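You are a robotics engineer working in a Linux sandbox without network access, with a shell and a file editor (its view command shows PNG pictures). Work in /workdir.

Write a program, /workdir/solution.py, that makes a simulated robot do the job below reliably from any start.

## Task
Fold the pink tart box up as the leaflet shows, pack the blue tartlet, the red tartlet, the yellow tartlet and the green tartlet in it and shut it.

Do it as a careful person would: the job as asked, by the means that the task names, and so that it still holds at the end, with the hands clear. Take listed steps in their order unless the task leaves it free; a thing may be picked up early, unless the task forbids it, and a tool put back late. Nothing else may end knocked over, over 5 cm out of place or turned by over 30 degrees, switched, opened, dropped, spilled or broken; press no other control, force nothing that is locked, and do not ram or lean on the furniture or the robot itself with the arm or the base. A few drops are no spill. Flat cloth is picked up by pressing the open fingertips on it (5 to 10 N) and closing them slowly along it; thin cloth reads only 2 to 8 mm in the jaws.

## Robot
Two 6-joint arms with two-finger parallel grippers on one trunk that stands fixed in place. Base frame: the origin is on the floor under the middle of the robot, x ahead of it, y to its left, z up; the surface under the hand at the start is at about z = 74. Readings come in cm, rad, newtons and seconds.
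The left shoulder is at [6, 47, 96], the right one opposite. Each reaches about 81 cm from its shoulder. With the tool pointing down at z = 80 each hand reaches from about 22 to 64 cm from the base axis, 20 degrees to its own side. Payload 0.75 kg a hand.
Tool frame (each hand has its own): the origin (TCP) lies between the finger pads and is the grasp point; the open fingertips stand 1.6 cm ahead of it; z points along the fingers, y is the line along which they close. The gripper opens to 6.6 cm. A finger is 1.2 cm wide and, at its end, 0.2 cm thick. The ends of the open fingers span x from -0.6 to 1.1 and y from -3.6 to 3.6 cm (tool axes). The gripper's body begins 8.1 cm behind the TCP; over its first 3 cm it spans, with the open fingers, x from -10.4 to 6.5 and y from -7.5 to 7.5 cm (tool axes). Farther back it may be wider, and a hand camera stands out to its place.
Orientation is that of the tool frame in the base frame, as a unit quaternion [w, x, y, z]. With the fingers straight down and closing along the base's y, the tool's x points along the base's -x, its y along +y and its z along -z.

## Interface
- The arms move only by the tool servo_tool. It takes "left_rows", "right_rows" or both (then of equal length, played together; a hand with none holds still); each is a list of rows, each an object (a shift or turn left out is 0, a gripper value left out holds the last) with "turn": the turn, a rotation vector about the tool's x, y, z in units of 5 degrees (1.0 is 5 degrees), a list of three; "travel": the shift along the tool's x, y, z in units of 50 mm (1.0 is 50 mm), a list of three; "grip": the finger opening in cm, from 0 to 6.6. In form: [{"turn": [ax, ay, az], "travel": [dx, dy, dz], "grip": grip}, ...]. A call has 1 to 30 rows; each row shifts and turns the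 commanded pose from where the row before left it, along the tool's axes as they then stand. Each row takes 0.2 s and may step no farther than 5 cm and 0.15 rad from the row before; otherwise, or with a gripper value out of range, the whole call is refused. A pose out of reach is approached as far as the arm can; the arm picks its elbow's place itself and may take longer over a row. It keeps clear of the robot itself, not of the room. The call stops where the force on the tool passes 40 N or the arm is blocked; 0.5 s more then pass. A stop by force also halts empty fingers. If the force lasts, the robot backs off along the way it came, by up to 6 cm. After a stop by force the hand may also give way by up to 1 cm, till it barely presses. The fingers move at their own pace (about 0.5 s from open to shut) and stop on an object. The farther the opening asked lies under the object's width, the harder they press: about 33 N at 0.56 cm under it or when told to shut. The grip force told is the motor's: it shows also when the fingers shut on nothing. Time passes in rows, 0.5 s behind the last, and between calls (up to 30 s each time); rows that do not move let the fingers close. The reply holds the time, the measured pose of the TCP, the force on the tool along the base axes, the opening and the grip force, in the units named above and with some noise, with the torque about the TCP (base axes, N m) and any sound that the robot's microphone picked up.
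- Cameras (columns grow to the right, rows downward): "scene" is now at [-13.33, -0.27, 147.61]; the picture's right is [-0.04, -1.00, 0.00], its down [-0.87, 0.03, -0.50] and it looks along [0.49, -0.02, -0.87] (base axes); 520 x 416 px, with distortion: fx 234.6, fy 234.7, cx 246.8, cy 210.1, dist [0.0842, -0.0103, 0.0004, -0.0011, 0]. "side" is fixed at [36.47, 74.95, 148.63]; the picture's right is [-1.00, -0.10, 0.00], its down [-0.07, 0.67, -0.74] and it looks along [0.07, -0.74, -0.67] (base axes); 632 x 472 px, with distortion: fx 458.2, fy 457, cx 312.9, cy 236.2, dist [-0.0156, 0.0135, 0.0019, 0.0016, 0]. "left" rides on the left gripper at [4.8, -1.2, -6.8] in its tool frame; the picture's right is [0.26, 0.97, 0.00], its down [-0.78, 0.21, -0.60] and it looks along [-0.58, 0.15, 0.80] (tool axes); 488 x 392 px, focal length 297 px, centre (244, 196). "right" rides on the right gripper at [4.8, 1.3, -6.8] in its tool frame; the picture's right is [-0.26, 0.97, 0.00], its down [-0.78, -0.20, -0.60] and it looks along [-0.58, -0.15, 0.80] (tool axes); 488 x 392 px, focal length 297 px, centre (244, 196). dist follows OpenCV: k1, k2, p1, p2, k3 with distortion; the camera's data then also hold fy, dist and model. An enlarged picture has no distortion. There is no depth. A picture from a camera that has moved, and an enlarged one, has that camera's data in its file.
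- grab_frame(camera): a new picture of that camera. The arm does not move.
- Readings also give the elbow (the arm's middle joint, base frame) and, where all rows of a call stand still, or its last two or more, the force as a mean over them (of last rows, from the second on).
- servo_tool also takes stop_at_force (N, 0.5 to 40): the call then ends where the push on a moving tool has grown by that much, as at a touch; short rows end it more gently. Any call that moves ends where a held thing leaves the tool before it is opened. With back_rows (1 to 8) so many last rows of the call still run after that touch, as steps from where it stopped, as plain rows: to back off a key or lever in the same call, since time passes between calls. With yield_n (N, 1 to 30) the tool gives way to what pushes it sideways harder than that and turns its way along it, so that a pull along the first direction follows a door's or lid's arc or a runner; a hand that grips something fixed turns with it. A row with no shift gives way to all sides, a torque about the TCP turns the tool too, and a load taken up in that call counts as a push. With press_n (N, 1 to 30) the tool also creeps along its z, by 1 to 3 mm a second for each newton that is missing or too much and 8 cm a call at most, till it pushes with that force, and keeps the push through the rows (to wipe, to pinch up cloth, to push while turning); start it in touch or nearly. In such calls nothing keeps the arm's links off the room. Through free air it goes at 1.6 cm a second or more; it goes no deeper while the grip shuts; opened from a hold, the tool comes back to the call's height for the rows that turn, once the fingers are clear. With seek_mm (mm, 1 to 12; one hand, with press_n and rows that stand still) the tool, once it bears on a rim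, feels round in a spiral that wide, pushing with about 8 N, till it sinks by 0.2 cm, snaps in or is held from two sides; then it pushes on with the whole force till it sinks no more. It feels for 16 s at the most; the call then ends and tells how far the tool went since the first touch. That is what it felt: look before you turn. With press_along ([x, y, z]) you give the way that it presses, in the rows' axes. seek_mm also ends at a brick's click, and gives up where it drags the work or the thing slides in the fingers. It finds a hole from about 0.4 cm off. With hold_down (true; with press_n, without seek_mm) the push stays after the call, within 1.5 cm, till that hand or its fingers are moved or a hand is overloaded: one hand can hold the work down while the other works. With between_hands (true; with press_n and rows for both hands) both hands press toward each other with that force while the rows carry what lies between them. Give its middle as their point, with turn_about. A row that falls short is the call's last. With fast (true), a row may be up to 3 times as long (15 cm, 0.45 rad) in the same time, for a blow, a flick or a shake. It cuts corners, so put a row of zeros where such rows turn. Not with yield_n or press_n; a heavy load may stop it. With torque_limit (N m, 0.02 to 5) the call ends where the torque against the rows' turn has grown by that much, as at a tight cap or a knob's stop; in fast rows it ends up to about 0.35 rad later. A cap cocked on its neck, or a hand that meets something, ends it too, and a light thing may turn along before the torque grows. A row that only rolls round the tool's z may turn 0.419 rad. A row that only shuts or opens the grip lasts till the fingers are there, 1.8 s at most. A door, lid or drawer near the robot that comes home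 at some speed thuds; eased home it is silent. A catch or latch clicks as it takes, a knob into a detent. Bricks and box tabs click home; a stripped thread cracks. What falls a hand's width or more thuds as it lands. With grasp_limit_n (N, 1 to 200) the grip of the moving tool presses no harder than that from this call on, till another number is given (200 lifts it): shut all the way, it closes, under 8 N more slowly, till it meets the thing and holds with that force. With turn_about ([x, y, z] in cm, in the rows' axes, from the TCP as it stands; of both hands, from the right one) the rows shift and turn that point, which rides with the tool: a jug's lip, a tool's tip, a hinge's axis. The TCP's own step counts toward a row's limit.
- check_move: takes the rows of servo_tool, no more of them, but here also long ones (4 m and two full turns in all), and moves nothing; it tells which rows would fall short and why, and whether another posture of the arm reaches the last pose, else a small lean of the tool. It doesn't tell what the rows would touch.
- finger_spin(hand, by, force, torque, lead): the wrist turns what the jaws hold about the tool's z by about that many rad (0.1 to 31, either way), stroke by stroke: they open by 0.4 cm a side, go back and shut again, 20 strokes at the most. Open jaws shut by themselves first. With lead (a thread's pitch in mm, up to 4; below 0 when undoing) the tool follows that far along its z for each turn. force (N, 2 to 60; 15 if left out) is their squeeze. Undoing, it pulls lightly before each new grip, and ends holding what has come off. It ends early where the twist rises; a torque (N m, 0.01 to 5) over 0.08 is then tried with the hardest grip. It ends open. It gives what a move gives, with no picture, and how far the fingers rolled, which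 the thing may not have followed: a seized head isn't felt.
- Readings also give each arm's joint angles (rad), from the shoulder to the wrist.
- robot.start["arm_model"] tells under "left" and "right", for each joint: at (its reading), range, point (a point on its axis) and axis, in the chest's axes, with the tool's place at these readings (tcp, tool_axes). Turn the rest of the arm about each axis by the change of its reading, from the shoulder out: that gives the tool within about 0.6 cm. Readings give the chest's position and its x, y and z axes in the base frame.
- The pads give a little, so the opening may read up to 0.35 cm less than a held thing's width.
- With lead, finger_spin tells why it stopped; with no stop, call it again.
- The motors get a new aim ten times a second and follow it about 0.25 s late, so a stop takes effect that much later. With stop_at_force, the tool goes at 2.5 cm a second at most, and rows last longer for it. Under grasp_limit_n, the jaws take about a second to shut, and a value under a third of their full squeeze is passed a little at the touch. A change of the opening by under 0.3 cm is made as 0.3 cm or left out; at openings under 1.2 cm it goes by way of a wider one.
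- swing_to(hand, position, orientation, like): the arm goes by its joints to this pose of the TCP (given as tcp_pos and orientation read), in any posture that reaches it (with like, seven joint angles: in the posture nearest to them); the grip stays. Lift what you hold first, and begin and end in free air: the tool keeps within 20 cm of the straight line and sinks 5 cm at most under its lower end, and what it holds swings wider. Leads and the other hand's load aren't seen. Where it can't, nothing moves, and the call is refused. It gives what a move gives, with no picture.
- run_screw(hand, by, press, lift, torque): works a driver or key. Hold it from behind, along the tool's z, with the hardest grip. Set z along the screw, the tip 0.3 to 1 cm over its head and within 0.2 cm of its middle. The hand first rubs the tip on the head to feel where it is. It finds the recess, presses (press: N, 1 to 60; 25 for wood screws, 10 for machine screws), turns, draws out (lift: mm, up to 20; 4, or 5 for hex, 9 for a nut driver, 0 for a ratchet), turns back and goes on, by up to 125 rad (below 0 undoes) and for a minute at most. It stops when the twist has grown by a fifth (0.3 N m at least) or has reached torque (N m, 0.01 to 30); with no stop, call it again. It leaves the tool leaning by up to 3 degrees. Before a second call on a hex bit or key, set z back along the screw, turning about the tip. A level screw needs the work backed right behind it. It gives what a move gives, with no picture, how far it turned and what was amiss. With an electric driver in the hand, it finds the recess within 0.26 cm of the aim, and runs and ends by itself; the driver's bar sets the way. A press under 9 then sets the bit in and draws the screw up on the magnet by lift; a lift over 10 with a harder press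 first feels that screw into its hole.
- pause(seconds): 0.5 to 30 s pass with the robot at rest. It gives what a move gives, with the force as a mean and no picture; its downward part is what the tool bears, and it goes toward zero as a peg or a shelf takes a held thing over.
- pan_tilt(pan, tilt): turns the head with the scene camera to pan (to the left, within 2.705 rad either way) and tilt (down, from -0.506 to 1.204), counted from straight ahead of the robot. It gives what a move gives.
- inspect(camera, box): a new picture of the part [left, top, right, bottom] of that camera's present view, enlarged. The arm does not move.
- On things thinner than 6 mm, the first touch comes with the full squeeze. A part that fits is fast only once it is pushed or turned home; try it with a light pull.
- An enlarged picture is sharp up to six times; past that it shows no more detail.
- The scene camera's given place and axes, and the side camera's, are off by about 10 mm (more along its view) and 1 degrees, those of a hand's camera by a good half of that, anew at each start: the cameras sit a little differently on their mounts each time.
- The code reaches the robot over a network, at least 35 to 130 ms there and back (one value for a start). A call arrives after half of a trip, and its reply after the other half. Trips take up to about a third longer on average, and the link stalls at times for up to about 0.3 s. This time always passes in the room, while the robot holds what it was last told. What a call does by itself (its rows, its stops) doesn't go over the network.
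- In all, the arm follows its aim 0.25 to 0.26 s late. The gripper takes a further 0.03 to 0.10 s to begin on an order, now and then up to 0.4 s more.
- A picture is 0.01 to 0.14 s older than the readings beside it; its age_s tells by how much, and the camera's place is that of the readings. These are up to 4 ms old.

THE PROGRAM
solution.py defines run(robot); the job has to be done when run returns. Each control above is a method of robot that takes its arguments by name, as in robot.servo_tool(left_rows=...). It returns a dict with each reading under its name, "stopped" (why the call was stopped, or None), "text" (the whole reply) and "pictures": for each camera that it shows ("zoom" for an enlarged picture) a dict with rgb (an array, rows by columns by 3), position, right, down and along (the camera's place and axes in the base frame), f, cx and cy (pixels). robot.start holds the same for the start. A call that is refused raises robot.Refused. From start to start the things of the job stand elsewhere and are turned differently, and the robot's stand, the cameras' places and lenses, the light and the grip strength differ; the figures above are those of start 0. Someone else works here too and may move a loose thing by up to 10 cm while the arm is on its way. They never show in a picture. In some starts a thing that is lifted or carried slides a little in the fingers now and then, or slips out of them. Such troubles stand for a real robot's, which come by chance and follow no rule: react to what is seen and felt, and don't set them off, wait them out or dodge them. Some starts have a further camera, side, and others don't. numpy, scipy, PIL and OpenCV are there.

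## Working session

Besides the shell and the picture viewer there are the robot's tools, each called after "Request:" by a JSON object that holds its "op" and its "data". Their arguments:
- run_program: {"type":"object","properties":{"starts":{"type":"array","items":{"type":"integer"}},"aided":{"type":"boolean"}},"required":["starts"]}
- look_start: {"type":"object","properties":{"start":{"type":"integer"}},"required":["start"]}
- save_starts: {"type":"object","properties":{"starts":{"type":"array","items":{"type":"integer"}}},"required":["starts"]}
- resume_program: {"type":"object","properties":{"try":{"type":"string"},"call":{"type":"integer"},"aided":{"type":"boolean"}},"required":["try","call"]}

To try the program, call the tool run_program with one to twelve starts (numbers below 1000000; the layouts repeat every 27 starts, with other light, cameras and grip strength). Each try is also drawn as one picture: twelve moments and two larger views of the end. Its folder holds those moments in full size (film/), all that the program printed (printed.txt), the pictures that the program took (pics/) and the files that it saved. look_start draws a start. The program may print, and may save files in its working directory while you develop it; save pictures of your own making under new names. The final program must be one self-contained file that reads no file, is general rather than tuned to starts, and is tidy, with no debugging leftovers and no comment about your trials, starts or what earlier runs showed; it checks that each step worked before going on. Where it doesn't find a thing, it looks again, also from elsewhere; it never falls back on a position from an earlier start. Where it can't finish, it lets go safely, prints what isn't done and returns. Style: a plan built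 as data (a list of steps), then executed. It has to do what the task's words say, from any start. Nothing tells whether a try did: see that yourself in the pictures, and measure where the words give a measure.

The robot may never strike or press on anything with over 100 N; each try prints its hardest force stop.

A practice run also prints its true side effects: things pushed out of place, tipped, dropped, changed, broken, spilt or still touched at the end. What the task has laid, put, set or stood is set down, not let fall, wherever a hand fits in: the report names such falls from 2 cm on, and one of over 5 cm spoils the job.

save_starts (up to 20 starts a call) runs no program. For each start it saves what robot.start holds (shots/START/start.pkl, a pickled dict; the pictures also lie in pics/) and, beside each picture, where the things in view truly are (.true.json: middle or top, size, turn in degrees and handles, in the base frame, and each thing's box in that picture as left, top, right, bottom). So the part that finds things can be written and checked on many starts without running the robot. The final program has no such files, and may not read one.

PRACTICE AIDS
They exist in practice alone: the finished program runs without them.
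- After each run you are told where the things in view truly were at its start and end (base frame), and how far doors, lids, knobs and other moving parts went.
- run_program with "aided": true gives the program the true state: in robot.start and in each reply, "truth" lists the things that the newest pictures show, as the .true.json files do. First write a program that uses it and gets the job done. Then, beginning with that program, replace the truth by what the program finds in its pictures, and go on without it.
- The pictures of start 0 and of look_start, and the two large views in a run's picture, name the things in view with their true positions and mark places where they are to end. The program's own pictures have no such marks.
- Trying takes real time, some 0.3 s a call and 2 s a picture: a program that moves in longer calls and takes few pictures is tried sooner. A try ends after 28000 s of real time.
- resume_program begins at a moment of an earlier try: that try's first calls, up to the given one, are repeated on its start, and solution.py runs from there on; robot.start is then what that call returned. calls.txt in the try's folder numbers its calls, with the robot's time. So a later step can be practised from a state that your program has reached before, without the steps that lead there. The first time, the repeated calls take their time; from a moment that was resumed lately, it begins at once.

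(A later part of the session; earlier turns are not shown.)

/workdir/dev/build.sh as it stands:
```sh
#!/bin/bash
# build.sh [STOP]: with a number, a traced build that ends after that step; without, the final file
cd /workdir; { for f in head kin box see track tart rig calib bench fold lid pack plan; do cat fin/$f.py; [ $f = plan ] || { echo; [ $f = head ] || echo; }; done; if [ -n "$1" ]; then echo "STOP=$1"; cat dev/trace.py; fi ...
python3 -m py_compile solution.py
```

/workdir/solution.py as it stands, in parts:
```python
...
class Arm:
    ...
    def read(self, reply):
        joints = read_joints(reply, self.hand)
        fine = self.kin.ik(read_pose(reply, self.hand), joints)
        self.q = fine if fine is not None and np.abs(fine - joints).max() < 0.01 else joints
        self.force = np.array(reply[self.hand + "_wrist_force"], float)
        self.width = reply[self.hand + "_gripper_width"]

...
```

```bash
cd /workdir && cat fin/fold.py fin/lid.py
```

```text
def leaning(end):
    """Stances with the wrist leant toward an end of the box, the fingers closing along x."""
    return [(0, end * lean, end * roll) for roll in (90, -90) for lean in (12, 20, 5, 25, 0, 30)]


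def prying(bench, how, hinge, out, width, angle, shut=0.0, push=(0, 0, 0)):
    """The hand astride a flat panel, rocked by an angle over the fingertip at the hinge."""
    R = rot(np.cross(out, UP) * np.radians(angle - 3)) @ stance(*how)
    return bench.goal(R, hinge - out * 0.25 + UP * MID, width + 0.85 - shut, -out, push)


def pry(bench, hand, how, hinge, out, width, angle=36):
    """Lifts a flat panel's edge: pinches it between hinge and edge, and rocks the hand over the inner fingertip."""
    at, arm = partial(prying, bench, how, hinge, out, width), bench.arm[hand]

    def squeeze(a):
        goal = at(a, 0.35, -UP * 11)
        goal.grip = width - 1.8
        return goal
    for _ in range(4):
        bench.hover(hand, at(0))
        bench.plant(hand, at(0), 11)
        bench.run(hand, [squeeze(a) for a in np.arange(0, 4.5, 0.8)], rows=2, grasp_limit_n=6)
        if arm.width > width - 1.2:
            bench.run(hand, [squeeze(a) for a in range(6, angle + 1, 2)])
            bench.rig.wait(3)
        held = arm.width > width - 1.4
        bench.run(hand, [at(angle if held else 5, 0, -UP * 3)], rows=3)
        bench.run(hand, [at(2)], rows=3, grasp_limit_n=200)
        if held:
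            return
        bench.rise(hand)
        bench.look()
    raise Failed("a panel's edge could not be lifted")


def sweeping(bench, how, hinge, out, width, angle, force=0.0):
    """The outer fingertip behind a panel that is raised by an angle."""
    along, normal = arc(out, angle), arc(out, angle + 90)
    if angle < 90:
        point = hinge + along * (width - min((90 - angle) / 45, 1)) - UP * 1.3 + out * MID
    else:
        point = hinge + along * (width - 1.3) - normal * MID
    point[2] = max(point[2], 0.4)
    return bench.goal(stance(*how), point, width + 0.7, out, normal * force * min(angle / 90, 1))


def overbend(bench, name, rest):
    """The angle at which a panel has to be held for it to come to rest at another."""
    now = bench.box.angle[name]
    bench.overbent[name] = min(bench.overbent[name] + (rest - now) / 0.66 if name in bench.overbent and now > 45 else rest / 0.66 + 18, 172)
    return bench.overbent[name]


def crease(bench, name, role, stances, places, rest, force):
    """Pries a flat panel up, takes it round its hinge, and holds it overbent till the crease has set."""
    hand, panel, now = getattr(bench, role), PANELS[name], bench.box.angle[name]
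    out, width, angle = panel.out, panel.width, overbend(bench, name, rest)

    def clear(how, hinge):
        return bench.goal(stance(*how), hinge + arc(out, min(rest, 90)) * (width - 0.5) + out * 1.5, width + 0.7, out)

    def path(option):
        rock, *pose = option
        goals = [prying(bench, *pose, out, width, a) for a in np.linspace(0, rock, 4)] + [sweeping(bench, *pose, out, width, a) for a in (45, 90, 120, angle)]
        return goals + [clear(*pose), raised(clear(*pose), 3), raised(goals[0], 10)]
    hinges = [panel.root + np.abs(np.cross(out, UP)) * along for along in places]
    rock, how, hinge = bench.choose(hand, path, [(rock, how, hinge) for rock in (36, 30) for hinge in hinges for how in stances], 0.3)
    at = partial(sweeping, bench, how, hinge, out, width, force=force)
    if now < 25:
        pry(bench, hand, how, hinge, out, width, rock)
        bench.run(hand, [at(15)], 0.5)
    else:
        bench.hover(hand, at(max(now - 30, 8)), 0.0, settle=False)
    bench.run(hand, [at(a) for a in np.r_[np.arange(max(21, now - 25), 90, 7.0), np.linspace(90, angle, 9)]])
    bench.insist(hand, at(angle), arc(out, angle + 90))
    bench.expect({name: rest})
    bench.run(hand, [at(a, force=0) for a in np.linspace(angle, rest + 10, 5)] + [clear(how, hinge)])
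    bench.rise(hand)


def tuck(bench, way, end, rest):
    """Turns an ear in with the outer finger, then pinches it against its side till the crease has set."""
    hand, name, e, outward = getattr(bench, end), f"{way} {end} ear", ENDS[end], WAYS[way] * X
    root, now, angle = outward * 8.16 + [0, e * 7.82, 1.8], bench.box.angle[name], min(overbend(bench, name, rest), 160)

    def along(a):
        return e * Y * np.cos(np.radians(a)) - outward * np.sin(np.radians(a))

    def turn(how, a, gap=0.0):
        point = root + along(a) * 4.3 - along(a + 90) * (MID + gap)
        return bench.goal(stance(*how), point, min(OPEN, 3.0 - min(a, 0) / 12), outward, along(a + 90) * max(a, 0) / 90, -e * Y)

    def pinch(how, a, gap=0.0):
        point = root + along(a) * 4.3 - along(a + 90) * (MID + gap)
        return bench.goal(stance(*how), point, min(OPEN, (root - point) @ outward + MID + max(135 - a, 0) / 25), -outward, corner=-e * Y)
    how = bench.choose(hand, lambda how: [turn(how, -45, 1.6), turn(how, 95), pinch(how, 28, 1.2), pinch(how, 90), pinch(how, angle)],
                       [(0, e * lean, e * 90) for lean in (24, 20)])
    turn, pinch = partial(turn, how), partial(pinch, how)
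    if now < 45:
        bench.hover(hand, turn(-45, 1.6), 0.0, settle=False)
        bench.run(hand, [turn(-30, 1.0), turn(-15, 0.4)] + [turn(a) for a in range(0, 101, 10)], 0.9)
        bench.rig.wait(3)
        bench.run(hand, [turn(80), turn(60), turn(40), turn(35, 0.5)])
        bench.rise(hand, height=9.5)
    bench.hover(hand, pinch(28, 1.2), 0.0, 9.5 if now < 45 else 12.0)
    bench.run(hand, [pinch(a) for a in np.linspace(45, angle, 15)])
    bench.rig.wait(9)
    bench.expect({name: rest})
    bench.run(hand, [pinch(a) for a in np.linspace(angle, 90, 5)] + [pinch(85, 1.0)])
    bench.rise(hand)


def inner_wall(wall, bend, reach):
    """A point of the inner wall, with the front wall raised by one angle and the inner wall bent from it by another."""
    top = wall + np.interp(bend, [0, 110, 180], [0, 18, 75])
    return np.array([0, -8.16, MID]) + arc(-Y, wall) * 5.7 + arc(-Y, top) * 0.67 + arc(-Y, wall + bend) * reach


def raise_front(bench):
    """Takes the inner wall by its faces, stands the front wall up by it, and holds it till the crease has set."""
    hand, panel = bench.front, PANELS["inner wall"]
    how = bench.choose(hand, lambda how: [prying(bench, how, panel.root, -Y, panel.width, a) for a in (0, 18, 36)], [(x, 0, 0) for x in (0, -10, 10)])

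    def lift(wall, bend, lap, grip):
        point = inner_wall(wall, bend, panel.width - min((90 - wall - bend) / 45, 1)) - UP * lap - Y * MID
        point[2] = max(point[2], 0.4)
        return bench.goal(stance(*how), point, grip, -Y)

    def carry(wall, bend, grip, force):
        return bench.goal(stance(how[0], wall + bend - 90, how[2]), inner_wall(wall, bend, 2.9), grip, push=Y * force)
    if bench.box.angle["front wall"] + bench.box.angle["inner wall"] < 25:
        pry(bench, hand, how, panel.root, -Y, panel.width)
    else:
        bench.hover(hand, lift(0, 5, 1.3, OPEN), 0.0, settle=False)
    bench.run(hand, [lift(0, 15, 1.3, 6.0)], 0.5)
    bench.run(hand, through(lift, (0, 15, 1.3, 6.0), (0, 35, 1.3, 5.0), (3, 60, 1.6, 3.5), (10, 80, 2.4, 1.6), n=5), 0.6)
    bench.run(hand, [carry(10, 80, 0, 1)], rows=4)
    bench.run(hand, through(carry, (10, 80, 0, 1), (50, 42, 0, 2), (86, 10, 0, 2), n=7))
    bench.rig.wait(8)
    bench.expect({"front wall": 49, "inner wall": 28})
    bench.run(hand, through(carry, (86, 10, 0, 2), (55, 22, 0, 0), (55, 22, 3, 0)))
    bench.run(hand, [Goal(bench.arm[hand].goal() @ frame(p=[0, 0, -4.5]))])
    bench.rise(hand, height=16.0)


def roll_over(bench):
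    """Curls the inner wall over the ears with one finger while the other backs the front wall, and pinches it."""
    hand, x = bench.front, 3.5

    def at(wall, bend, lean, slack):
        normal = arc(-Y, wall + bend + 90)
        point = inner_wall(wall, bend, 3.7) - normal * (MID + 0.2 * (wall + bend < 150)) + X * x
        grip = min(OPEN, max(point[1] + 8.16 + MID, 0.95) / np.cos(np.radians(lean)) + slack)
        return bench.goal(stance(0, -lean, 0), point, grip, Y, normal * min(bend, 100, 200 - bend) / 40)
    keys = [(28, 10, 35, 4), (51, 12, 35, 4), (72, 28, 35, 4), (86, 48, 35, 3), (90, 85, 32, 0.8), (90, 125, 24, 0.6)]
    bench.choose(hand, lambda _: [at(*key) for key in keys], [None])
    first = at(*keys[0])
    bench.hover(hand, Goal(shifted(first.at, UP * 6 - bench.B[:3, 1]), first.grip), 0.0, 15.0, settle=False)
    bench.run(hand, [first])
    bench.run(hand, through(at, *keys[:4]) + through(at, *keys[3:], n=6), 0.8)
    bench.expect({"front wall": 90, "wall top": 59, "inner wall": 121})
    bench.park(bench.back)
    bench.run(hand, through(at, keys[5], (90, 150, 8, 0.6), (90, 165, 0, 0.3)), rows=2)
    bench.run(hand, [bench.goal(stance(), [x, -7.82, 2.3], 0, push=-UP * 5)], rows=10)


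def lock_front(bench):
    """Rolls the inner wall over, and presses its top down while the pinch is eased, till the tabs click into their slots."""
    hand, pincher, bench.rig.heard = bench.back, bench.front, ""
    roll_over(bench)
    bench.look()
    y = apply(inv(bench.B) @ bench.arm[pincher].pose(), [0, 0, TIP])[1] + 0.45

    def at(how, up=0.0):
        return bench.goal(stance(*how), [-5.5, y, 6.1 + up])

    def away(how):
        return Goal(shifted(at(how, 5).at, bench.B[:3, :3] @ [-3, 3, 0]), 0)
    how = bench.choose(hand, lambda how: [at(how), at(how, 1.5), away(how)], [(-30, 15, -90), (-30, 20, -90), (-35, 20, -90)])
    bench.travel(hand, away(how))
    bench.run(hand, [at(how, 1.0)])
    bench.rig.settle(hand)
    bench.plant(hand, at(how), 8)
    bench.run(pincher, [Goal(grip=0)], rows=3, grasp_limit_n=6)
    for reading, grip in ((20, 0), (25, 0), (30, 0), (33, 0), (33, 0.95), (35, 0.95), (35, 1.25), (35, 0)):
        if "click" not in bench.rig.heard:
            bench.bear(hand, reading)
            bench.run(pincher, [Goal(grip=grip)])
            bench.rig.wait(4)
    bench.locked = "click" in bench.rig.heard
    if bench.locked:
        bench.expect({"wall top": 86, "inner wall": 94})
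    bench.run(pincher, [Goal(grip=2.6 if bench.locked else OPEN)] * 3)
    bench.run(hand, [at(how), at(how, 1.5)], rows=3)
    bench.run(hand, [away(how)], 3.0)
    bench.run(pincher, [Goal(shifted(bench.arm[pincher].pose(), UP * 7))], grasp_limit_n=200)
    bench.park(hand)
    bench.park(pincher)
def cover(wall, lid, along=15.3, flap=0.0, reach=0.0):
    """A point of the lid or its flap, with the back wall, the lid and the flap each raised by their angle."""
    return np.array([0, 8.16, MID]) + arc(Y, wall) * 5.7 + arc(Y, wall + lid) * along + arc(Y, wall + lid + flap) * reach


def behind_lid(bench, wall, lid, along, lean, force, roll):
    """The shut fingers against the outer face of the lid."""
    normal = arc(Y, wall + lid + 90)
    return bench.goal(stance(0, lean, roll), cover(wall, lid, along) - normal * MID, push=normal * force, corner=normal)


def astride(bench, lid, force, backing=0.0, gap=0.0):
    """One fingertip on the lid and the other behind the back wall's top."""
    normal = arc(Y, 180 + lid)
    upper = cover(90, lid, 5.3) - normal * MID
    way = np.array([0, 8.16 + MID + gap, 4.8]) - upper
    return bench.goal(stance(0, np.degrees(np.arctan2(-way[2], way[1])), 0), upper, np.linalg.norm(way), -Y, normal * force - Y * backing, np.zeros(3))


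def steady(bench):
    """Lays the open fingers across the front wall's top and bears down on it."""
    R = stance(0, -56, 90)

    def at():
        return bench.goal(R, np.array([0, -7.45, 6.0]) + unit(R @ [-0.324, 0, 1]), 5.0)
    bench.hover(bench.front, at(), 3.0, settle=False)
    bench.look()
    bench.run(bench.front, [raised(at(), 1.0)])
    bench.rig.settle(bench.front)
    bench.plant(bench.front, at(), 13)
    bench.look()


def lift_lid(bench):
    """Lifts the lid by a wing till the creases have set enough for a finger to get under it."""
    hand = bench.back

    def at(how, wall, lid, grip=0.0, height=3.0):
        point = cover(wall, lid, 8.5) + arc(Y, wall + lid + 90) * height + X * 7.5 * how[0]
        return bench.goal(stance(0, 10 - (wall + lid) * 0.6, how[1]), point, grip, corner=np.zeros(3))
    how = bench.choose(hand, lambda how: [at(how, 0, 0, 3), at(how, 46, 28)], [(s, roll) for s in (-1, 1) for roll in (90, -90)])
    at, now = partial(at, how), (bench.box.angle["back wall"], bench.box.angle["lid"])
    bench.hover(hand, at(*now, 3), 0.0, 16.0)
    bench.run(hand, [at(*now)], rows=7, grasp_limit_n=8)
    bench.run(hand, through(at, now, (46, 28), n=24))
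    bench.rig.wait(8)
    bench.expect({"back wall": 22, "lid": 10})
    bench.run(hand, through(at, (46, 28), (17, 7), n=12) + [at(17, 7, 3)] * 3)
    bench.run(hand, [at(17, 7, 3, 9)], grasp_limit_n=200)
    bench.rise(hand, height=21.0)


def stand_lid(bench):
    """Gets a finger behind the lid, stands the back wall up, and lays the lid over till the wings are in."""
    hand, at, over = bench.back, partial(behind_lid, bench), partial(astride, bench)
    wall, lid = bench.box.angle["back wall"], max(bench.box.angle["lid"], 28)
    if wall < 40:
        rising = [(7, 3, 12.6, 56, 0, -90), (25, 12, 12.6, 56, 0.3, -90), (84, 26, 12.6, 50, 0.8, -90)]
        turning = [rising[-1], (90, 27, 9, 48, 1.0, -45), (91, 28, 6, 46, 1.5, 0)]
    else:
        rising = [(wall - 25, lid - 10, 6, 46, 0, 0), (91, lid, 6, 46, 1.5, 0)]
        turning = rising[-1:] * 2
    away = Goal(shifted(at(*rising[0]).at, bench.B[:3, 1] * 8), 0)
    bench.choose(hand, lambda _: [away, over(54, 2)] + [at(*key) for key in rising + turning], [None])
    bench.hover(hand, away, 0.0, 21.0, settle=False)
    bench.run(hand, [at(*rising[0])])
    bench.expect({"back wall": 90, "lid": 55})
    bench.run(hand, through(at, *rising, n=16), 1.0)
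    bench.rig.wait(6)
    bench.run(hand, through(at, *turning, n=14), 1.0)
    bench.run(hand, [over(lid, 1.8, 0, 1.8)], rows=6)
    bench.run(hand, through(over, (lid, 1.8, 0, 1.8), (54, 2.2, 0, 0.1), n=12))
    bench.rig.wait(4)


def lay_lid(bench):
    """Bends the flap in with one hand while the other backs the box and lays the lid down."""
    hand, guide, over, rest = bench.back, bench.front, partial(astride, bench), bench.box.angle["flap"]

    def flap(lid, angle, gap=0.0, force=0.0):
        normal = arc(Y, 180 + lid + angle)
        return bench.goal(stance(0, -56, 90), cover(90, lid, 15.3, angle, 3.2) - normal * (MID + gap), 5.0, corner=Y, push=normal * force)

    def both(lid, angle, force):
        return {hand: over(lid - 2, 2 + max(lid - 60, 0) / 8, force), guide: flap(lid, angle, 0, force)}
    T, outward = bench.arm[guide].goal(), -bench.B[:3, 1]
    bench.run(guide, [Goal(), Goal(shifted(T, UP * 1.5)), Goal(shifted(T, UP * 2.5 + outward * 6)), flap(57, rest - 25, 3.0), flap(57, rest, 1.2)], 1.5, rows=2)
    bench.rig.run(through(both, (57, rest, 0), (60, 108, 2.5), n=14), 1.0)
    bench.rig.run(through(both, (60, 108, 2.5), (75, 108, 2.5), n=12), 1.0)
    bench.rig.run([{hand: over(79, 5), guide: flap(75, 100, 0.3)}, {guide: Goal(shifted(flap(75, 100).at, UP * 1.5 + outward * 5))}], 1.0, rows=4)
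    bench.expect({"lid": 91, "flap": 88})
    bench.run(hand, through(over, (79, 5, 0, 0), (91, 9, 0, 0.3), n=10))
    bench.rig.wait(10)
    bench.run(hand, [over(90, 0, 0, 0.7)], rows=4)
    bench.park(*SIDE)
    bench.rig.wait(6)


def shut_lid(bench):
    bench.park(*SIDE)
    bench.look()
    steady(bench)
    if bench.box.angle["back wall"] + bench.box.angle["lid"] < 20:
        lift_lid(bench)
        bench.look(("back wall", "lid"))
        if bench.box.angle["back wall"] + bench.box.angle["lid"] < 20:
            raise Failed("the lid slipped from the fingers")
    stand_lid(bench)
    bench.look(("flap",))
    lay_lid(bench)
```

```bash
cd /workdir && cat fin/see.py fin/track.py fin/tart.py fin/calib.py fin/pack.py
```

```text
PINK = np.array([0.26, 0.1])


def camera_frame(picture):
    u, _, v = np.linalg.svd(np.c_[picture["right"], picture["down"], picture["along"]])
    return frame(u @ v, picture["position"])


def project(picture, T, points):
    """Pixels and depths of points, T taking them into the camera's frame."""
    P = apply(T, points)
    z = np.maximum(P[..., 2], 1e-3)
    return np.stack([P[..., 0] / z * picture["f"] + picture["cx"], P[..., 1] / z * picture["f"] + picture["cy"]], -1), P[..., 2]


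def tints(picture):
    """The logarithms of red and of blue over green, counted from those of the table; zero on what is nearly black."""
    if "tint" not in picture:
        f = cv2.GaussianBlur(picture["rgb"].astype("f4"), (0, 0), 1.0) + 8
        tint = np.log(f[..., ::2] / f[..., 1:2])
        plain = (np.abs(tint - (0.13, -0.21)) < 0.16).all(-1) & (f[..., 1] > 80)
        enough = plain.mean() > 0.02
        picture["table"] = np.median(f[plain, 1]) - 8 if enough else 130
        picture["tint"] = ((tint - (np.median(tint[plain], 0) if enough else (0.13, -0.21))) * (f.max(-1, keepdims=True) > 55)).astype("f4")
    return picture["tint"]


def top_view(picture, image, corner, size, z, step):
    """An image resampled on a level plane; rows run along x and columns along y."""
    x, y = np.mgrid[:size[0]:step, :size[1]:step]
    uv, depth = project(picture, inv(picture["frame"]), np.stack([x + corner[0], y + corner[1], x * 0 + z], -1))
    uv[depth < 1] = -9
    return cv2.remap(image.astype("f4"), np.clip(uv, -9, 9999).astype("f4"), None, cv2.INTER_LINEAR)
def card_map(picture):
    """How much each pixel looks like the card's pink face, from 0 to 1; not a number on the robot and on tartlets."""
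    if "card" not in picture:
        tint = tints(picture)
        pink = tint @ PINK / (PINK @ PINK)
        light = cv2.medianBlur(picture["rgb"], 5)[..., 1] / picture["table"]
        other = (light < 0.6) & (pink < 0.5) | (pink > 2.4) | (np.abs(tint @ [PINK[1], -PINK[0]]) / (PINK @ PINK) > 0.55)
        other = cv2.dilate(cv2.erode(other.astype("u1"), np.ones((5, 5))), np.ones((9, 9)))
        picture["card"] = np.where(other, np.nan, np.clip(pink, 0, 1)).astype("f4")
    return picture["card"]


def match_edges(picture, box, radius):
    """Edge points in view as (panel's number, point), where they are seen, their normals, and whether they were found."""
    view, eye = inv(picture["frame"]), picture["frame"][:3, 3]
    owner, local, world, tangent = [], [], [], []
    for i, (name, T) in enumerate(box.frames().items()):
        panel = PANELS[name]
        rim = panel.rim + UP * CARD * (apply(inv(T), eye)[2] > MID)
        owner += [i] * len(rim)
        local += list(rim)
        world += list(apply(T, rim))
        tangent += list(np.cross(UP, panel.rim_out) @ T[:3, :3].T)
    owner, local, world = np.array(owner), np.array(local), np.array(world)
    uv = project(picture, view, world)[0]
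    normal = (project(picture, view, world + 0.01 * np.array(tangent))[0] - uv)[:, ::-1] * (1, -1)
    normal /= np.linalg.norm(normal, axis=1)[:, None] + 1e-12

    def across(half, keep):
        return uv[keep, None] + np.arange(-half, half + 0.1, 0.5)[:, None] * normal[keep, None]
    pixels = across(6, slice(None))
    rays = np.dstack([(pixels - (picture["cx"], picture["cy"])) / picture["f"], np.ones(pixels.shape[:2])]) @ picture["frame"][:3, :3].T
    hit, face = (v.reshape(pixels.shape[:2]) for v in box.cast(eye, rays.reshape(-1, 3)))
    model = gaussian_filter1d(face.astype("f4"), 2.6, axis=1)[:, 4:-4]
    keep = (hit[:, 9:-9] == owner[:, None]).any(1) & (np.ptp(model[:, 4:-4], axis=1) > 0.3)
    pixels, model = across(4 + radius, keep), model[keep]
    seen = sliding_window_view(map_coordinates(card_map(picture), [pixels[..., 1], pixels[..., 0]], order=1, cval=np.nan), 17, axis=1)
    shifts = np.arange(-radius, radius + 0.1, 0.5)
    cost = (seen - model[:, None]).var(2) / model.var(1)[:, None] + 2 * (seen - model[:, None]).mean(2) ** 2
    clear = ~np.isnan(cost[:, 2 * radius])
    cost = np.nan_to_num(cost, nan=9.0)
    weight = np.exp(-(cost - cost.min(1)[:, None]) / 0.05)
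    best = (cost + 0.15 * (shifts / radius) ** 2).argmin(1)
    weight *= np.abs(np.arange(len(shifts)) - best[:, None]) < 3
    shift = (weight * shifts).sum(1) / (weight.sum(1) + 1e-30)
    found = (cost[np.arange(len(best)), best] < 0.5) & (np.abs(shift) < radius - 0.3)
    return tuple(v[found | clear] for v in (owner[keep], local[keep], uv[keep] + shift[:, None] * normal[keep], normal[keep], found))


def edge_errors(picture, box, match):
    owner, local, seen, normal, _ = match
    T = np.array(list(box.frames().values()))[owner]
    world = np.einsum("nij,nj->ni", T[:, :3, :3], local) + T[:, :3, 3]
    return ((project(picture, inv(picture["frame"]), world)[0] - seen) * normal).sum(1)


def fit_box(picture, box, doubts, loose=1.0, radii=(12, 6, 3)):
    """Fits the place and the hinges in doubts. Gives the box, and for each panel the counts of edge points that agree and not."""
    spread = np.r_[loose, loose, loose / 12, list(doubts.values())]

    def changed(x):
        x = x * spread
        return Box(*(box.place + x[:3]), {**box.angle, **{name: box.angle[name] + a for name, a in zip(doubts, x[3:])}})
    x = np.zeros(len(spread))
    for radius in radii:
        match = match_edges(picture, changed(x), radius)
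        found = [v[match[4]] for v in match]
        for _ in range(3):
            errors = edge_errors(picture, changed(x), found)
            J = np.array([edge_errors(picture, changed(x + 1e-4 * e), found) - errors for e in np.eye(len(x))]) / 1e-4
            weight = 1 / ((radius / 3) ** 2 + 2 * errors ** 2)
            x -= np.linalg.solve(J * weight @ J.T + np.eye(len(x)), J * weight @ errors + x)
    good = match[4] & (np.abs(edge_errors(picture, changed(x), match)) < 1.2)
    return changed(x), np.array([np.bincount(match[0][which], minlength=len(PANELS)) for which in (good, ~good)])


def merit(votes):
    return votes[0].sum() - 0.7 * votes[1].sum()


def scan_hinges(picture, box, names):
    """The box with the angles of some hinges that fit best, wherever they stand."""
    grid = range(-40, 131, 10) if len(names) == 1 else range(0, 121, 15)
    starts = [box] + [box.bent(dict(zip(names, angles))) for angles in product(grid, repeat=len(names))]
    fits = [fit_box(picture, start, dict.fromkeys(names, 6), 0.02, (8, 3)) for start in starts]
    return max(fits, key=lambda fit: merit(fit[1]) - sum(abs(fit[0].angle[name] - box.angle[name]) for name in names) / 40)[0]


def search_box(picture, box, yaws):
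    """The box laid where its silhouette covers the pink best, seen from above."""
    corner, step, eye = np.array([0.0, -90.0]), 0.5, picture["frame"][:3, 3]
    evidence = np.nan_to_num(top_view(picture, np.nan_to_num(np.sign(card_map(picture) - 0.55)), corner, (100, 180), TABLE, step))
    options = []
    for yaw in yaws:
        turned, shape = Box(*box.place[:2], yaw, box.angle), np.zeros((161, 161), "f4")
        for name, T in turned.frames().items():
            rays = apply(T, PANELS[name].corners) - eye
            flat = (eye + rays * (TABLE - eye[2]) / rays[:, 2:])[:, :2] - box.place[:2]
            cv2.fillConvexPoly(shape, np.round(flat[:, ::-1] / step + 80).astype("i4"), 1.0)
        score = cv2.filter2D(evidence, -1, 2 * shape - cv2.dilate(shape, np.ones((9, 9))), borderType=cv2.BORDER_CONSTANT)
        options.append((score.max(), *(corner + np.array(np.unravel_index(score.argmax(), score.shape)) * step), yaw))
    return Box(*max(options)[1:], box.angle)
GLAZE = {"blue": (-0.34, 0.58), "red": (0.9, 0.16), "yellow": (0.2, -0.98), "green": (-0.4, -0.65)}
AROUND = np.c_[np.cos(np.arange(36) * np.pi / 18), np.sin(np.arange(36) * np.pi / 18)]
TARTLET = np.concatenate([np.c_[AROUND * r, np.full(36, z)] for r, z in ((2.45, 0.1), (2.65, 0.8), (2.7, 1.7), (1.9, 2.35), (1.0, 2.8))])


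def glazed(picture, colour):
    tint, glaze = tints(picture), np.array(GLAZE[colour])
    along, across = tint @ unit(glaze), tint @ unit([glaze[1], -glaze[0]])
    return (along > (0.72 if colour in ("red", "yellow") else 0.5) * np.linalg.norm(glaze)) & (np.abs(across) < 0.33 * along)


def spot_tartlet(picture, colour):
    """How much the best patch of a picture looks like a tartlet of a colour, and where that stands."""
    corner, step = np.array([15.0, -75.0]), 0.25
    glaze = top_view(picture, glazed(picture, colour), corner, (65, 150), TABLE + 2.3, step)
    r = np.hypot(*np.mgrid[-20:21, -20:21]) * step
    disc, ring = r < 2.2, (r > 3.2) & (r < 5)
    score = cv2.filter2D(glaze, -1, disc / disc.sum() - 2 * ring / ring.sum())
    return score.max(), np.r_[corner + np.array(np.unravel_index(score.argmax(), score.shape)) * step, TABLE]


def fit_tartlet(picture, colour, point, height_doubt=0.4):
    """The middle of a tartlet's foot from its outline in a near picture, and the share of the outline that agrees."""
    view = inv(picture["frame"])
    mask = cv2.morphologyEx((glazed(picture, colour) | (tints(picture)[..., 1] < -0.17)).astype("u1"), cv2.MORPH_OPEN, np.ones((3, 3)))
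    v, u = np.nonzero(mask)
    x, share = np.array(point, float), 0.0
    for slack in (0.9, 0.5, 0.3):
        uv, depth = project(picture, view, TARTLET + x)
        scale = picture["f"] / depth.mean()
        reach = np.c_[u, v] @ AROUND.T
        reach = reach[(reach < (uv @ AROUND.T).max(0) + slack * scale).all(1)]
        if len(reach) < 200:
            return x, 0.0

        def errors(p):
            return ((project(picture, view, TARTLET + p)[0] @ AROUND.T).max(0) - reach.max(0) + 1) / scale / 0.15
        x = least_squares(lambda p: np.r_[errors(p), 2 * (p[2] - point[2]) / height_doubt], x, loss="cauchy").x
        share = (np.abs(errors(x)) < 1).mean()
    return x, share


def find_leaflet(picture):
    """The frame of the leaflet's foot: a long edge with brighter paper beyond it. None if there is no such edge."""
    corner, step = np.array([40.0, -70.0]), 0.5
    light = top_view(picture, picture["rgb"][..., 1], corner, (50, 140), TABLE, step) / picture["table"]
    rise = np.zeros_like(light)
    rise[2:-2] = np.clip(np.log((light[4:] + 0.05) / (light[:-4] + 0.05)), -0.15, 0.15) * (np.minimum(light[4:], light[:-4]) > 0.55)
    t, options = np.arange(-48, 48.1, 0.5), []
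    for yaw in np.radians(np.arange(-30, 31, 2)):
        line = np.zeros((101, 101), "f4")
        line[np.round(50 - t * np.sin(yaw)).astype(int), np.round(50 + t * np.cos(yaw)).astype(int)] = np.where(np.abs(t) < 40, 1, -0.7)
        score = cv2.filter2D(rise, -1, line / 80, borderType=cv2.BORDER_CONSTANT)
        options.append((score.max(), *(corner + np.array(np.unravel_index(score.argmax(), score.shape)) * step), yaw))
    score, x, y, yaw = max(options)
    return frame(rz(yaw), [x, y, TABLE]) if score > 0.075 else None


def bare_spots(picture):
    """Points of the table within easy reach that have nothing dark or coloured near them."""
    corner, step = np.array([25.0, -55.0]), 0.5
    light = top_view(picture, picture["rgb"][..., 1], corner, (45, 110), TABLE, step) / picture["table"]
    tint = top_view(picture, tints(picture), corner, (45, 110), TABLE, step)
    bare = cv2.medianBlur(((light > 0.55) & (np.abs(tint) < 0.13).all(-1)).astype("u1"), 5)
    room = cv2.distanceTransform(bare, cv2.DIST_L2, 3) * step
    return [np.array([x, y, TABLE]) for x in range(35, 60, 2) for y in range(-47, 48, 2)
            if room[int((x - corner[0]) / step), int((y - corner[1]) / step)] > 3.5]
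def rim_errors(picture, T, match):
    """How far the flat blank's edge points lie from where they are seen, T taking them into the camera's frame."""
    return ((project(picture, T, match[1])[0] - match[2]) * match[3]).sum(1)


def match_blank(picture, box, radii):
    """The flat blank's edge points that a picture shows, whatever the error of the camera's place; None if they do not fit."""
    told, x = picture["frame"], np.zeros(6)
    for radius in radii:
        picture["frame"] = told @ inv(delta(x))
        match = match_edges(picture, box, radius)
        found = [v[match[4]] for v in match]
        if len(found[0]) < 20:
            return None

        def errors(x):
            return rim_errors(picture, delta(x) @ inv(told) @ box.frame, found)
        x = least_squares(lambda x: np.r_[errors(x), x / [2, 2, 2, .1, .1, .1] * radius / 6], x,
                          loss="cauchy", f_scale=max(0.7, radius / 5), x_scale=[1, 1, 1, .03, .03, .03]).x
    good = np.abs(errors(x)) < 1.0
    return [v[good] for v in found] if good.sum() > max(40, 0.6 * len(match[0])) else None


class Calibration:
    """Finds the joints' offsets and the cameras' true mounts from views of the flat blank, wherever it has lain."""
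    ARM = np.r_[np.radians([1.2, 0.5, 0.5, 2.5, 2.5, 2.5]), 0.5, 0.5, 0.8, 0.007, 0.007, 0.007]
    SPREAD = np.r_[ARM, ARM, 0.8, 0.8, 1.3, 0.015, 0.015, 0.015]
    BLANK = np.array([5, 5, 0.2])

    def __init__(self, rig):
        self.rig, self.x, self.places, self.views = rig, np.zeros(len(self.SPREAD)), [], []

    def add_place(self, box):
        self.places.append(box.place)
        self.x = np.r_[self.x, 0, 0, 0]

    def add_view(self, picture, box, radii):
        match = match_blank(picture, box, radii)
        if match:
            self.views.append(({k: v for k, v in picture.items() if k not in ("rgb", "tint", "card")}, match, len(self.places) - 1))
        return bool(match)

    def use(self, x):
        errors = x[:30] * self.SPREAD
        for arm, part in zip(self.rig.arm.values(), (errors[:12], errors[12:24])):
            arm.offset, arm.mount = part[:6], delta(part[6:])
        self.rig.scene_mount = delta(errors[24:])
        return [Box(*place) for place in self.places + x[30:].reshape(-1, 3) * self.BLANK]

    def errors(self, x):
        boxes = self.use(x)
        return np.concatenate([rim_errors(picture, inv(self.rig.eye(picture)) @ boxes[i].frame, match) / 2 for picture, match, i in self.views] + [x])

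    def adjust(self):
        """Explains all views at once; gives the blank where it lies now."""
        self.x = least_squares(self.errors, self.x, loss="soft_l1", max_nfev=15).x
        return self.use(self.x)[-1]
SLOTS = [(-3.1, -2.0), (3.1, -2.0), (-3.1, 4.3), (3.1, 4.3)]
FINGERS = np.array([(a * (0.55 + wide * t), b * (0.01 + y + thick * t), TIP - 5.4 * t) for t in np.linspace(0, 1.2, 16)
                    for a in (-1, 0, 1) for b in (-1, 1) for wide, y, thick in ((1.75, 0, 0.52), (1.2, 0.1, 1.5), (0.6, 0.2, 2.5))])
WALLS = cKDTree(np.concatenate([np.linspace(a, b, 60) * (s, 1) for s in (-1, 1) for a, b in (
    ((8.16, -8.16), (8.16, 7.82)), ((0, -7.5), (8.16, -7.5)), ((0, -8.16), (8.16, -8.16)), ((2.3, 7.82), (8.16, 7.82)),
    ((7.5, 14.5), (7.5, 28.5)), ((0, 29.16), (7.2, 29.16)))]))
Carry = namedtuple("Carry", "score hand lean pick place target")


def other_views(bench):
    """Pictures of the table from the hands' cameras, one after the other."""
    for x, y in ((38, 30), (36, 12), (44, 40)):
        for hand, arm in bench.arm.items():
            point = np.array([x, y * SIDE[hand], TABLE + 26])
            goal = Goal(frame(outreach(arm, point, 30), point), OPEN)
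            if bench.leeway(hand, [goal]).min() > 0:
                bench.travel(hand, goal)
                picture = bench.rig.hand_picture(hand)
                bench.park(hand)
                yield picture


def find_tartlets(bench):
    """Finds all tartlets anew, with the hands' cameras too where the head's does not show one."""
    def take(picture, colours):
        for colour in colours:
            score, foot = spot_tartlet(picture, colour)
            if score > 0.3:
                bench.tartlets[colour] = foot
        return [colour for colour in GLAZE if colour not in bench.tartlets]
    bench.park(*SIDE)
    bench.tartlets = {}
    overview = bench.rig.scene_picture(TABLE_VIEW)
    take(overview, GLAZE)
    missing, views = take(bench.look(), [colour for colour in GLAZE if colour not in bench.tartlets or in_box(bench, colour)]), other_views(bench)
    while missing:
        picture = next(views, None)
        if picture is None:
            raise Failed(f"the {missing[0]} tartlet is not to be seen")
        missing = take(picture, missing)
    return overview


def in_box(bench, colour):
    x, y, _ = apply(inv(bench.B), bench.tartlets[colour])
    return bench.locked and abs(x) < 6 and abs(y) < 6


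def off_blank(box, point):
    return -cv2.pointPolygonTest(OUTLINE.astype("f4"), apply(inv(box.frame), point)[:2].tolist(), True)


def off_work(bench, point):
    """How far a tartlet at a point keeps off the way that the blank is dragged and the room that the hands need round it."""
    if bench.locked:
        return off_blank(bench.box, point) - 5
    return min([off_blank(box, point) - 3.8 for box in bench.way_to(FAR)] + [off_blank(bench.wanted(spot), point) - 5.8 for spot in (FAR, NEAR, NEAR_WING)])


def finger_room(bench, goal, tartlets):
    """How far the fingers keep off the open box's walls and off some tartlets."""
    points = apply(goal.at, FINGERS + np.sign(FINGERS * Y) * goal.grip / 2)
    local = apply(inv(bench.B), points)
    body = np.interp(points[:, 2] - TABLE, [2.0, 3.2, 3.3], [2.7, 1.0, -9])
    return min([WALLS.query(local[local[:, 2] < 6.1, :2])[0].min() + 0.2 if bench.locked else 9.0]
               + [(np.linalg.norm(points[:, :2] - p[:2], axis=1) - body).min() for p in tartlets])


def grasp(arm, foot, turn, lean, grip):
    """The fingertips on either side of a tartlet's wall; turn counts from the way that the arm reaches out."""
    R = outreach(arm, foot, lean, swerve=turn)
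    return Goal(frame(R, foot + UP * (0.6 + abs(lean) / 120) - R[:, 2] * (TIP - 0.15)), grip)


def best_grasp(bench, hand, foot, lean, grip, others):
    """The score and turn of the grasp that has the most room."""
    options = []
    for turn in range(-160, 161, 10):
        goal = grasp(bench.arm[hand], foot, turn, lean, grip)
        room = min(bench.leeway(hand, [goal, raised(goal, 8)]).min(), 1.0)
        options.append((min(room, finger_room(bench, goal, others) / 0.7 if room > 0 else 0) - abs(turn) / 1500, turn))
    return max(options)


def plan_carry(bench, colour, targets):
    """The best way to take a tartlet to one of some targets, given for each hand as (point, bonus); None if there is none."""
    foot, others = bench.tartlets[colour], [p for other, p in bench.tartlets.items() if other != colour]
    options = []
    for hand, lean in product(SIDE, (0, 10, -10, 20, -20, 30, -30, 40)):
        a, pick = best_grasp(bench, hand, foot, lean, OPEN, others)
        for point, bonus in targets[hand] if a > 0 else []:
            b, place = best_grasp(bench, hand, point, lean, 5.8, others)
            if b > 0:
                options.append(Carry(min(a, b) + bonus - abs(lean) / 500, hand, lean, pick, place, point))
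    return max(options, key=lambda carry: carry.score, default=None)


def free_slots(bench, colour):
    """Places in the box that are left for a tartlet, eased away from the others; each hand prefers the two farther from it."""
    others = [apply(inv(bench.B), p)[:2] for other, p in bench.tartlets.items() if other != colour]
    targets = {hand: [] for hand in SIDE}
    for slot in np.array(SLOTS):
        if all(np.linalg.norm(slot - p) > 4 for p in others):
            for p in others * 3:
                slot = np.clip(slot + unit(slot - p) * max(6.1 - np.linalg.norm(slot - p), 0), (-4.2, -2.5), (4.2, 4.6))
            for hand, sign in ((bench.back, -1), (bench.front, 1)):
                targets[hand].append((apply(bench.B, [*slot, CARD]), 0.25 * (sign * (slot[1] - 1) > 0)))
    return targets


def free_spots(bench, colour, overview):
    """Bare places on the table for a tartlet, near where it stands and out of the work's way."""
    foot, others = bench.tartlets[colour], [p for other, p in bench.tartlets.items() if other != colour]
    spots = [p for p in bare_spots(overview) if off_work(bench, p) > 1.5 and bench.off_leaflet([p])[0] > 8 and all(np.linalg.norm(p - o) > 8.5 for o in others)]
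    targets = {}
    for hand, arm in bench.arm.items():
        costs = [np.linalg.norm(p - foot) / 100 + max(np.linalg.norm((p - arm.kin.shoulder)[:2]) - 46, 0) / 10 for p in spots]
        targets[hand] = [(spots[i], -costs[i]) for i in np.argsort(costs)[:12:4]]
    return targets


def sight_tartlet(bench, hand, colour, near):
    """Where the hand's camera shows a tartlet's foot, which should be near a point."""
    picture = bench.rig.hand_picture(hand)
    score, rough = spot_tartlet(picture, colour)
    foot, share = fit_tartlet(picture, colour, rough + UP * (near[2] - TABLE))
    if score < 0.25 or np.linalg.norm((rough - near)[:2]) > 2.5:
        raise Failed(f"the {colour} tartlet is no longer where it was")
    return np.r_[(foot if share > 0.6 else rough)[:2], near[2]]


def carry_tartlet(bench, colour, plan):
    """Takes a tartlet lightly by its wall, carries it no higher than it has to, and sets it down."""
    hand, arm, rig = plan.hand, bench.arm[plan.hand], bench.rig
    at, foot = partial(grasp, arm), bench.tartlets[colour] + UP * CARD * in_box(bench, colour)
    take, box = at(foot, plan.pick, plan.lean, OPEN), bench.B
    sight = Goal(shifted(take.at, -(take.at @ arm.camera)[:3, 2] * 6), OPEN)
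    bench.hover(hand, raised(sight, max(take.at[2, 3] + 4.5 - sight.at[2, 3], 0)), 0.0, 12.0, settle=False)
    foot = sight_tartlet(bench, hand, colour, foot)
    take = at(foot, plan.pick, plan.lean, OPEN)
    bench.run(hand, [raised(take, 3)])
    rig.settle(hand)
    bench.run(hand, [take], 0.8)
    rig.settle(hand)
    bench.run(hand, [Goal(grip=0.0)], rows=8, grasp_limit_n=5)
    if not 4.7 < arm.width < 5.7:
        raise Failed(f"the {colour} tartlet is not between the fingers")

    def along(t, target):
        point = foot + (target - foot) * t
        walled = bench.locked and min(off_blank(bench.box, foot + (target - foot) * u) for u in (max(t - 0.1, 0), min(t + 0.1, 1))) < 6
        return at(point + UP * (7 if walled else 3.6), plan.pick + (plan.place - plan.pick) * t, plan.lean, 0.0)
    bench.run(hand, [along(0, plan.target)], 1.0)
    bench.run(hand, [along(t, plan.target) for t in np.linspace(0.1, 1, 10)], 1.6, joints=True)
    target = plan.target
    if target[2] > TABLE:
        bench.look()
        target = apply(bench.B @ inv(box), target)
        bench.run(hand, [along(1, target)], 1.2)
    put = at(target + UP * 0.1, plan.place, plan.lean, 0.0)
    bench.run(hand, [raised(put, 3)], 1.2)
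    rig.settle(hand)
    bench.run(hand, [put], 0.5)
    bench.run(hand, [Goal(grip=5.85)] * 3)
    bench.run(hand, [Goal(shifted(put.at, UP * 8))], 1.5, grasp_limit_n=200)
    bench.park(hand)


def set_aside(bench, colour, overview):
    plan = plan_carry(bench, colour, free_spots(bench, colour, overview))
    if plan is None:
        raise Failed(f"there is no way to move the {colour} tartlet")
    carry_tartlet(bench, colour, plan)


def in_the_way(bench):
    return [colour for colour, foot in bench.tartlets.items() if off_work(bench, foot) < 0]


def clear_table(bench):
    """Sets aside the tartlets that stand where the box is to be folded."""
    for _ in GLAZE:
        overview = find_tartlets(bench)
        if not in_the_way(bench):
            return
        set_aside(bench, in_the_way(bench)[0], overview)


def pack(bench, colour):
    """Packs a tartlet, by way of a nearer place on the table where one grasp does not serve for both ends."""
    overview = find_tartlets(bench)
    if in_box(bench, colour) and is_packed(bench, colour):
        return
    plan = plan_carry(bench, colour, free_slots(bench, colour))
    if plan is None or plan.score < 0.4:
        set_aside(bench, colour, overview)
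        find_tartlets(bench)
        plan = plan_carry(bench, colour, free_slots(bench, colour))
    if plan is None:
        raise Failed(f"there is no way to pack the {colour} tartlet")
    carry_tartlet(bench, colour, plan)


def is_packed(bench, colour):
    """Whether a tartlet is seen in the box, clear of where the flap comes down."""
    find_tartlets(bench)
    return in_box(bench, colour) and apply(inv(bench.B), bench.tartlets[colour])[1] > -3.3
```

```bash
cd /workdir && sed -i 's/        if bench.box.angle\["back wall"\] + bench.box.angle\["lid"\] < 20:\n            raise/XX/' fin/lid.py && python3 - <<'E'
s=open('fin/lid.py').read()
s=s.replace('''        if bench.box.angle["back wall"] + bench.box.angle["lid"] < 20:
            raise''','''        if bench.box.angle["back wall"] + bench.box.angle["lid"] < 14:
            raise''')
open('fin/lid.py','w').write(s)
E
dev/build.sh 99 && wc -l solution.py && ls runs | tail -3
```

```text
1742 solution.py
046_start25
047_start25
048_start25
```

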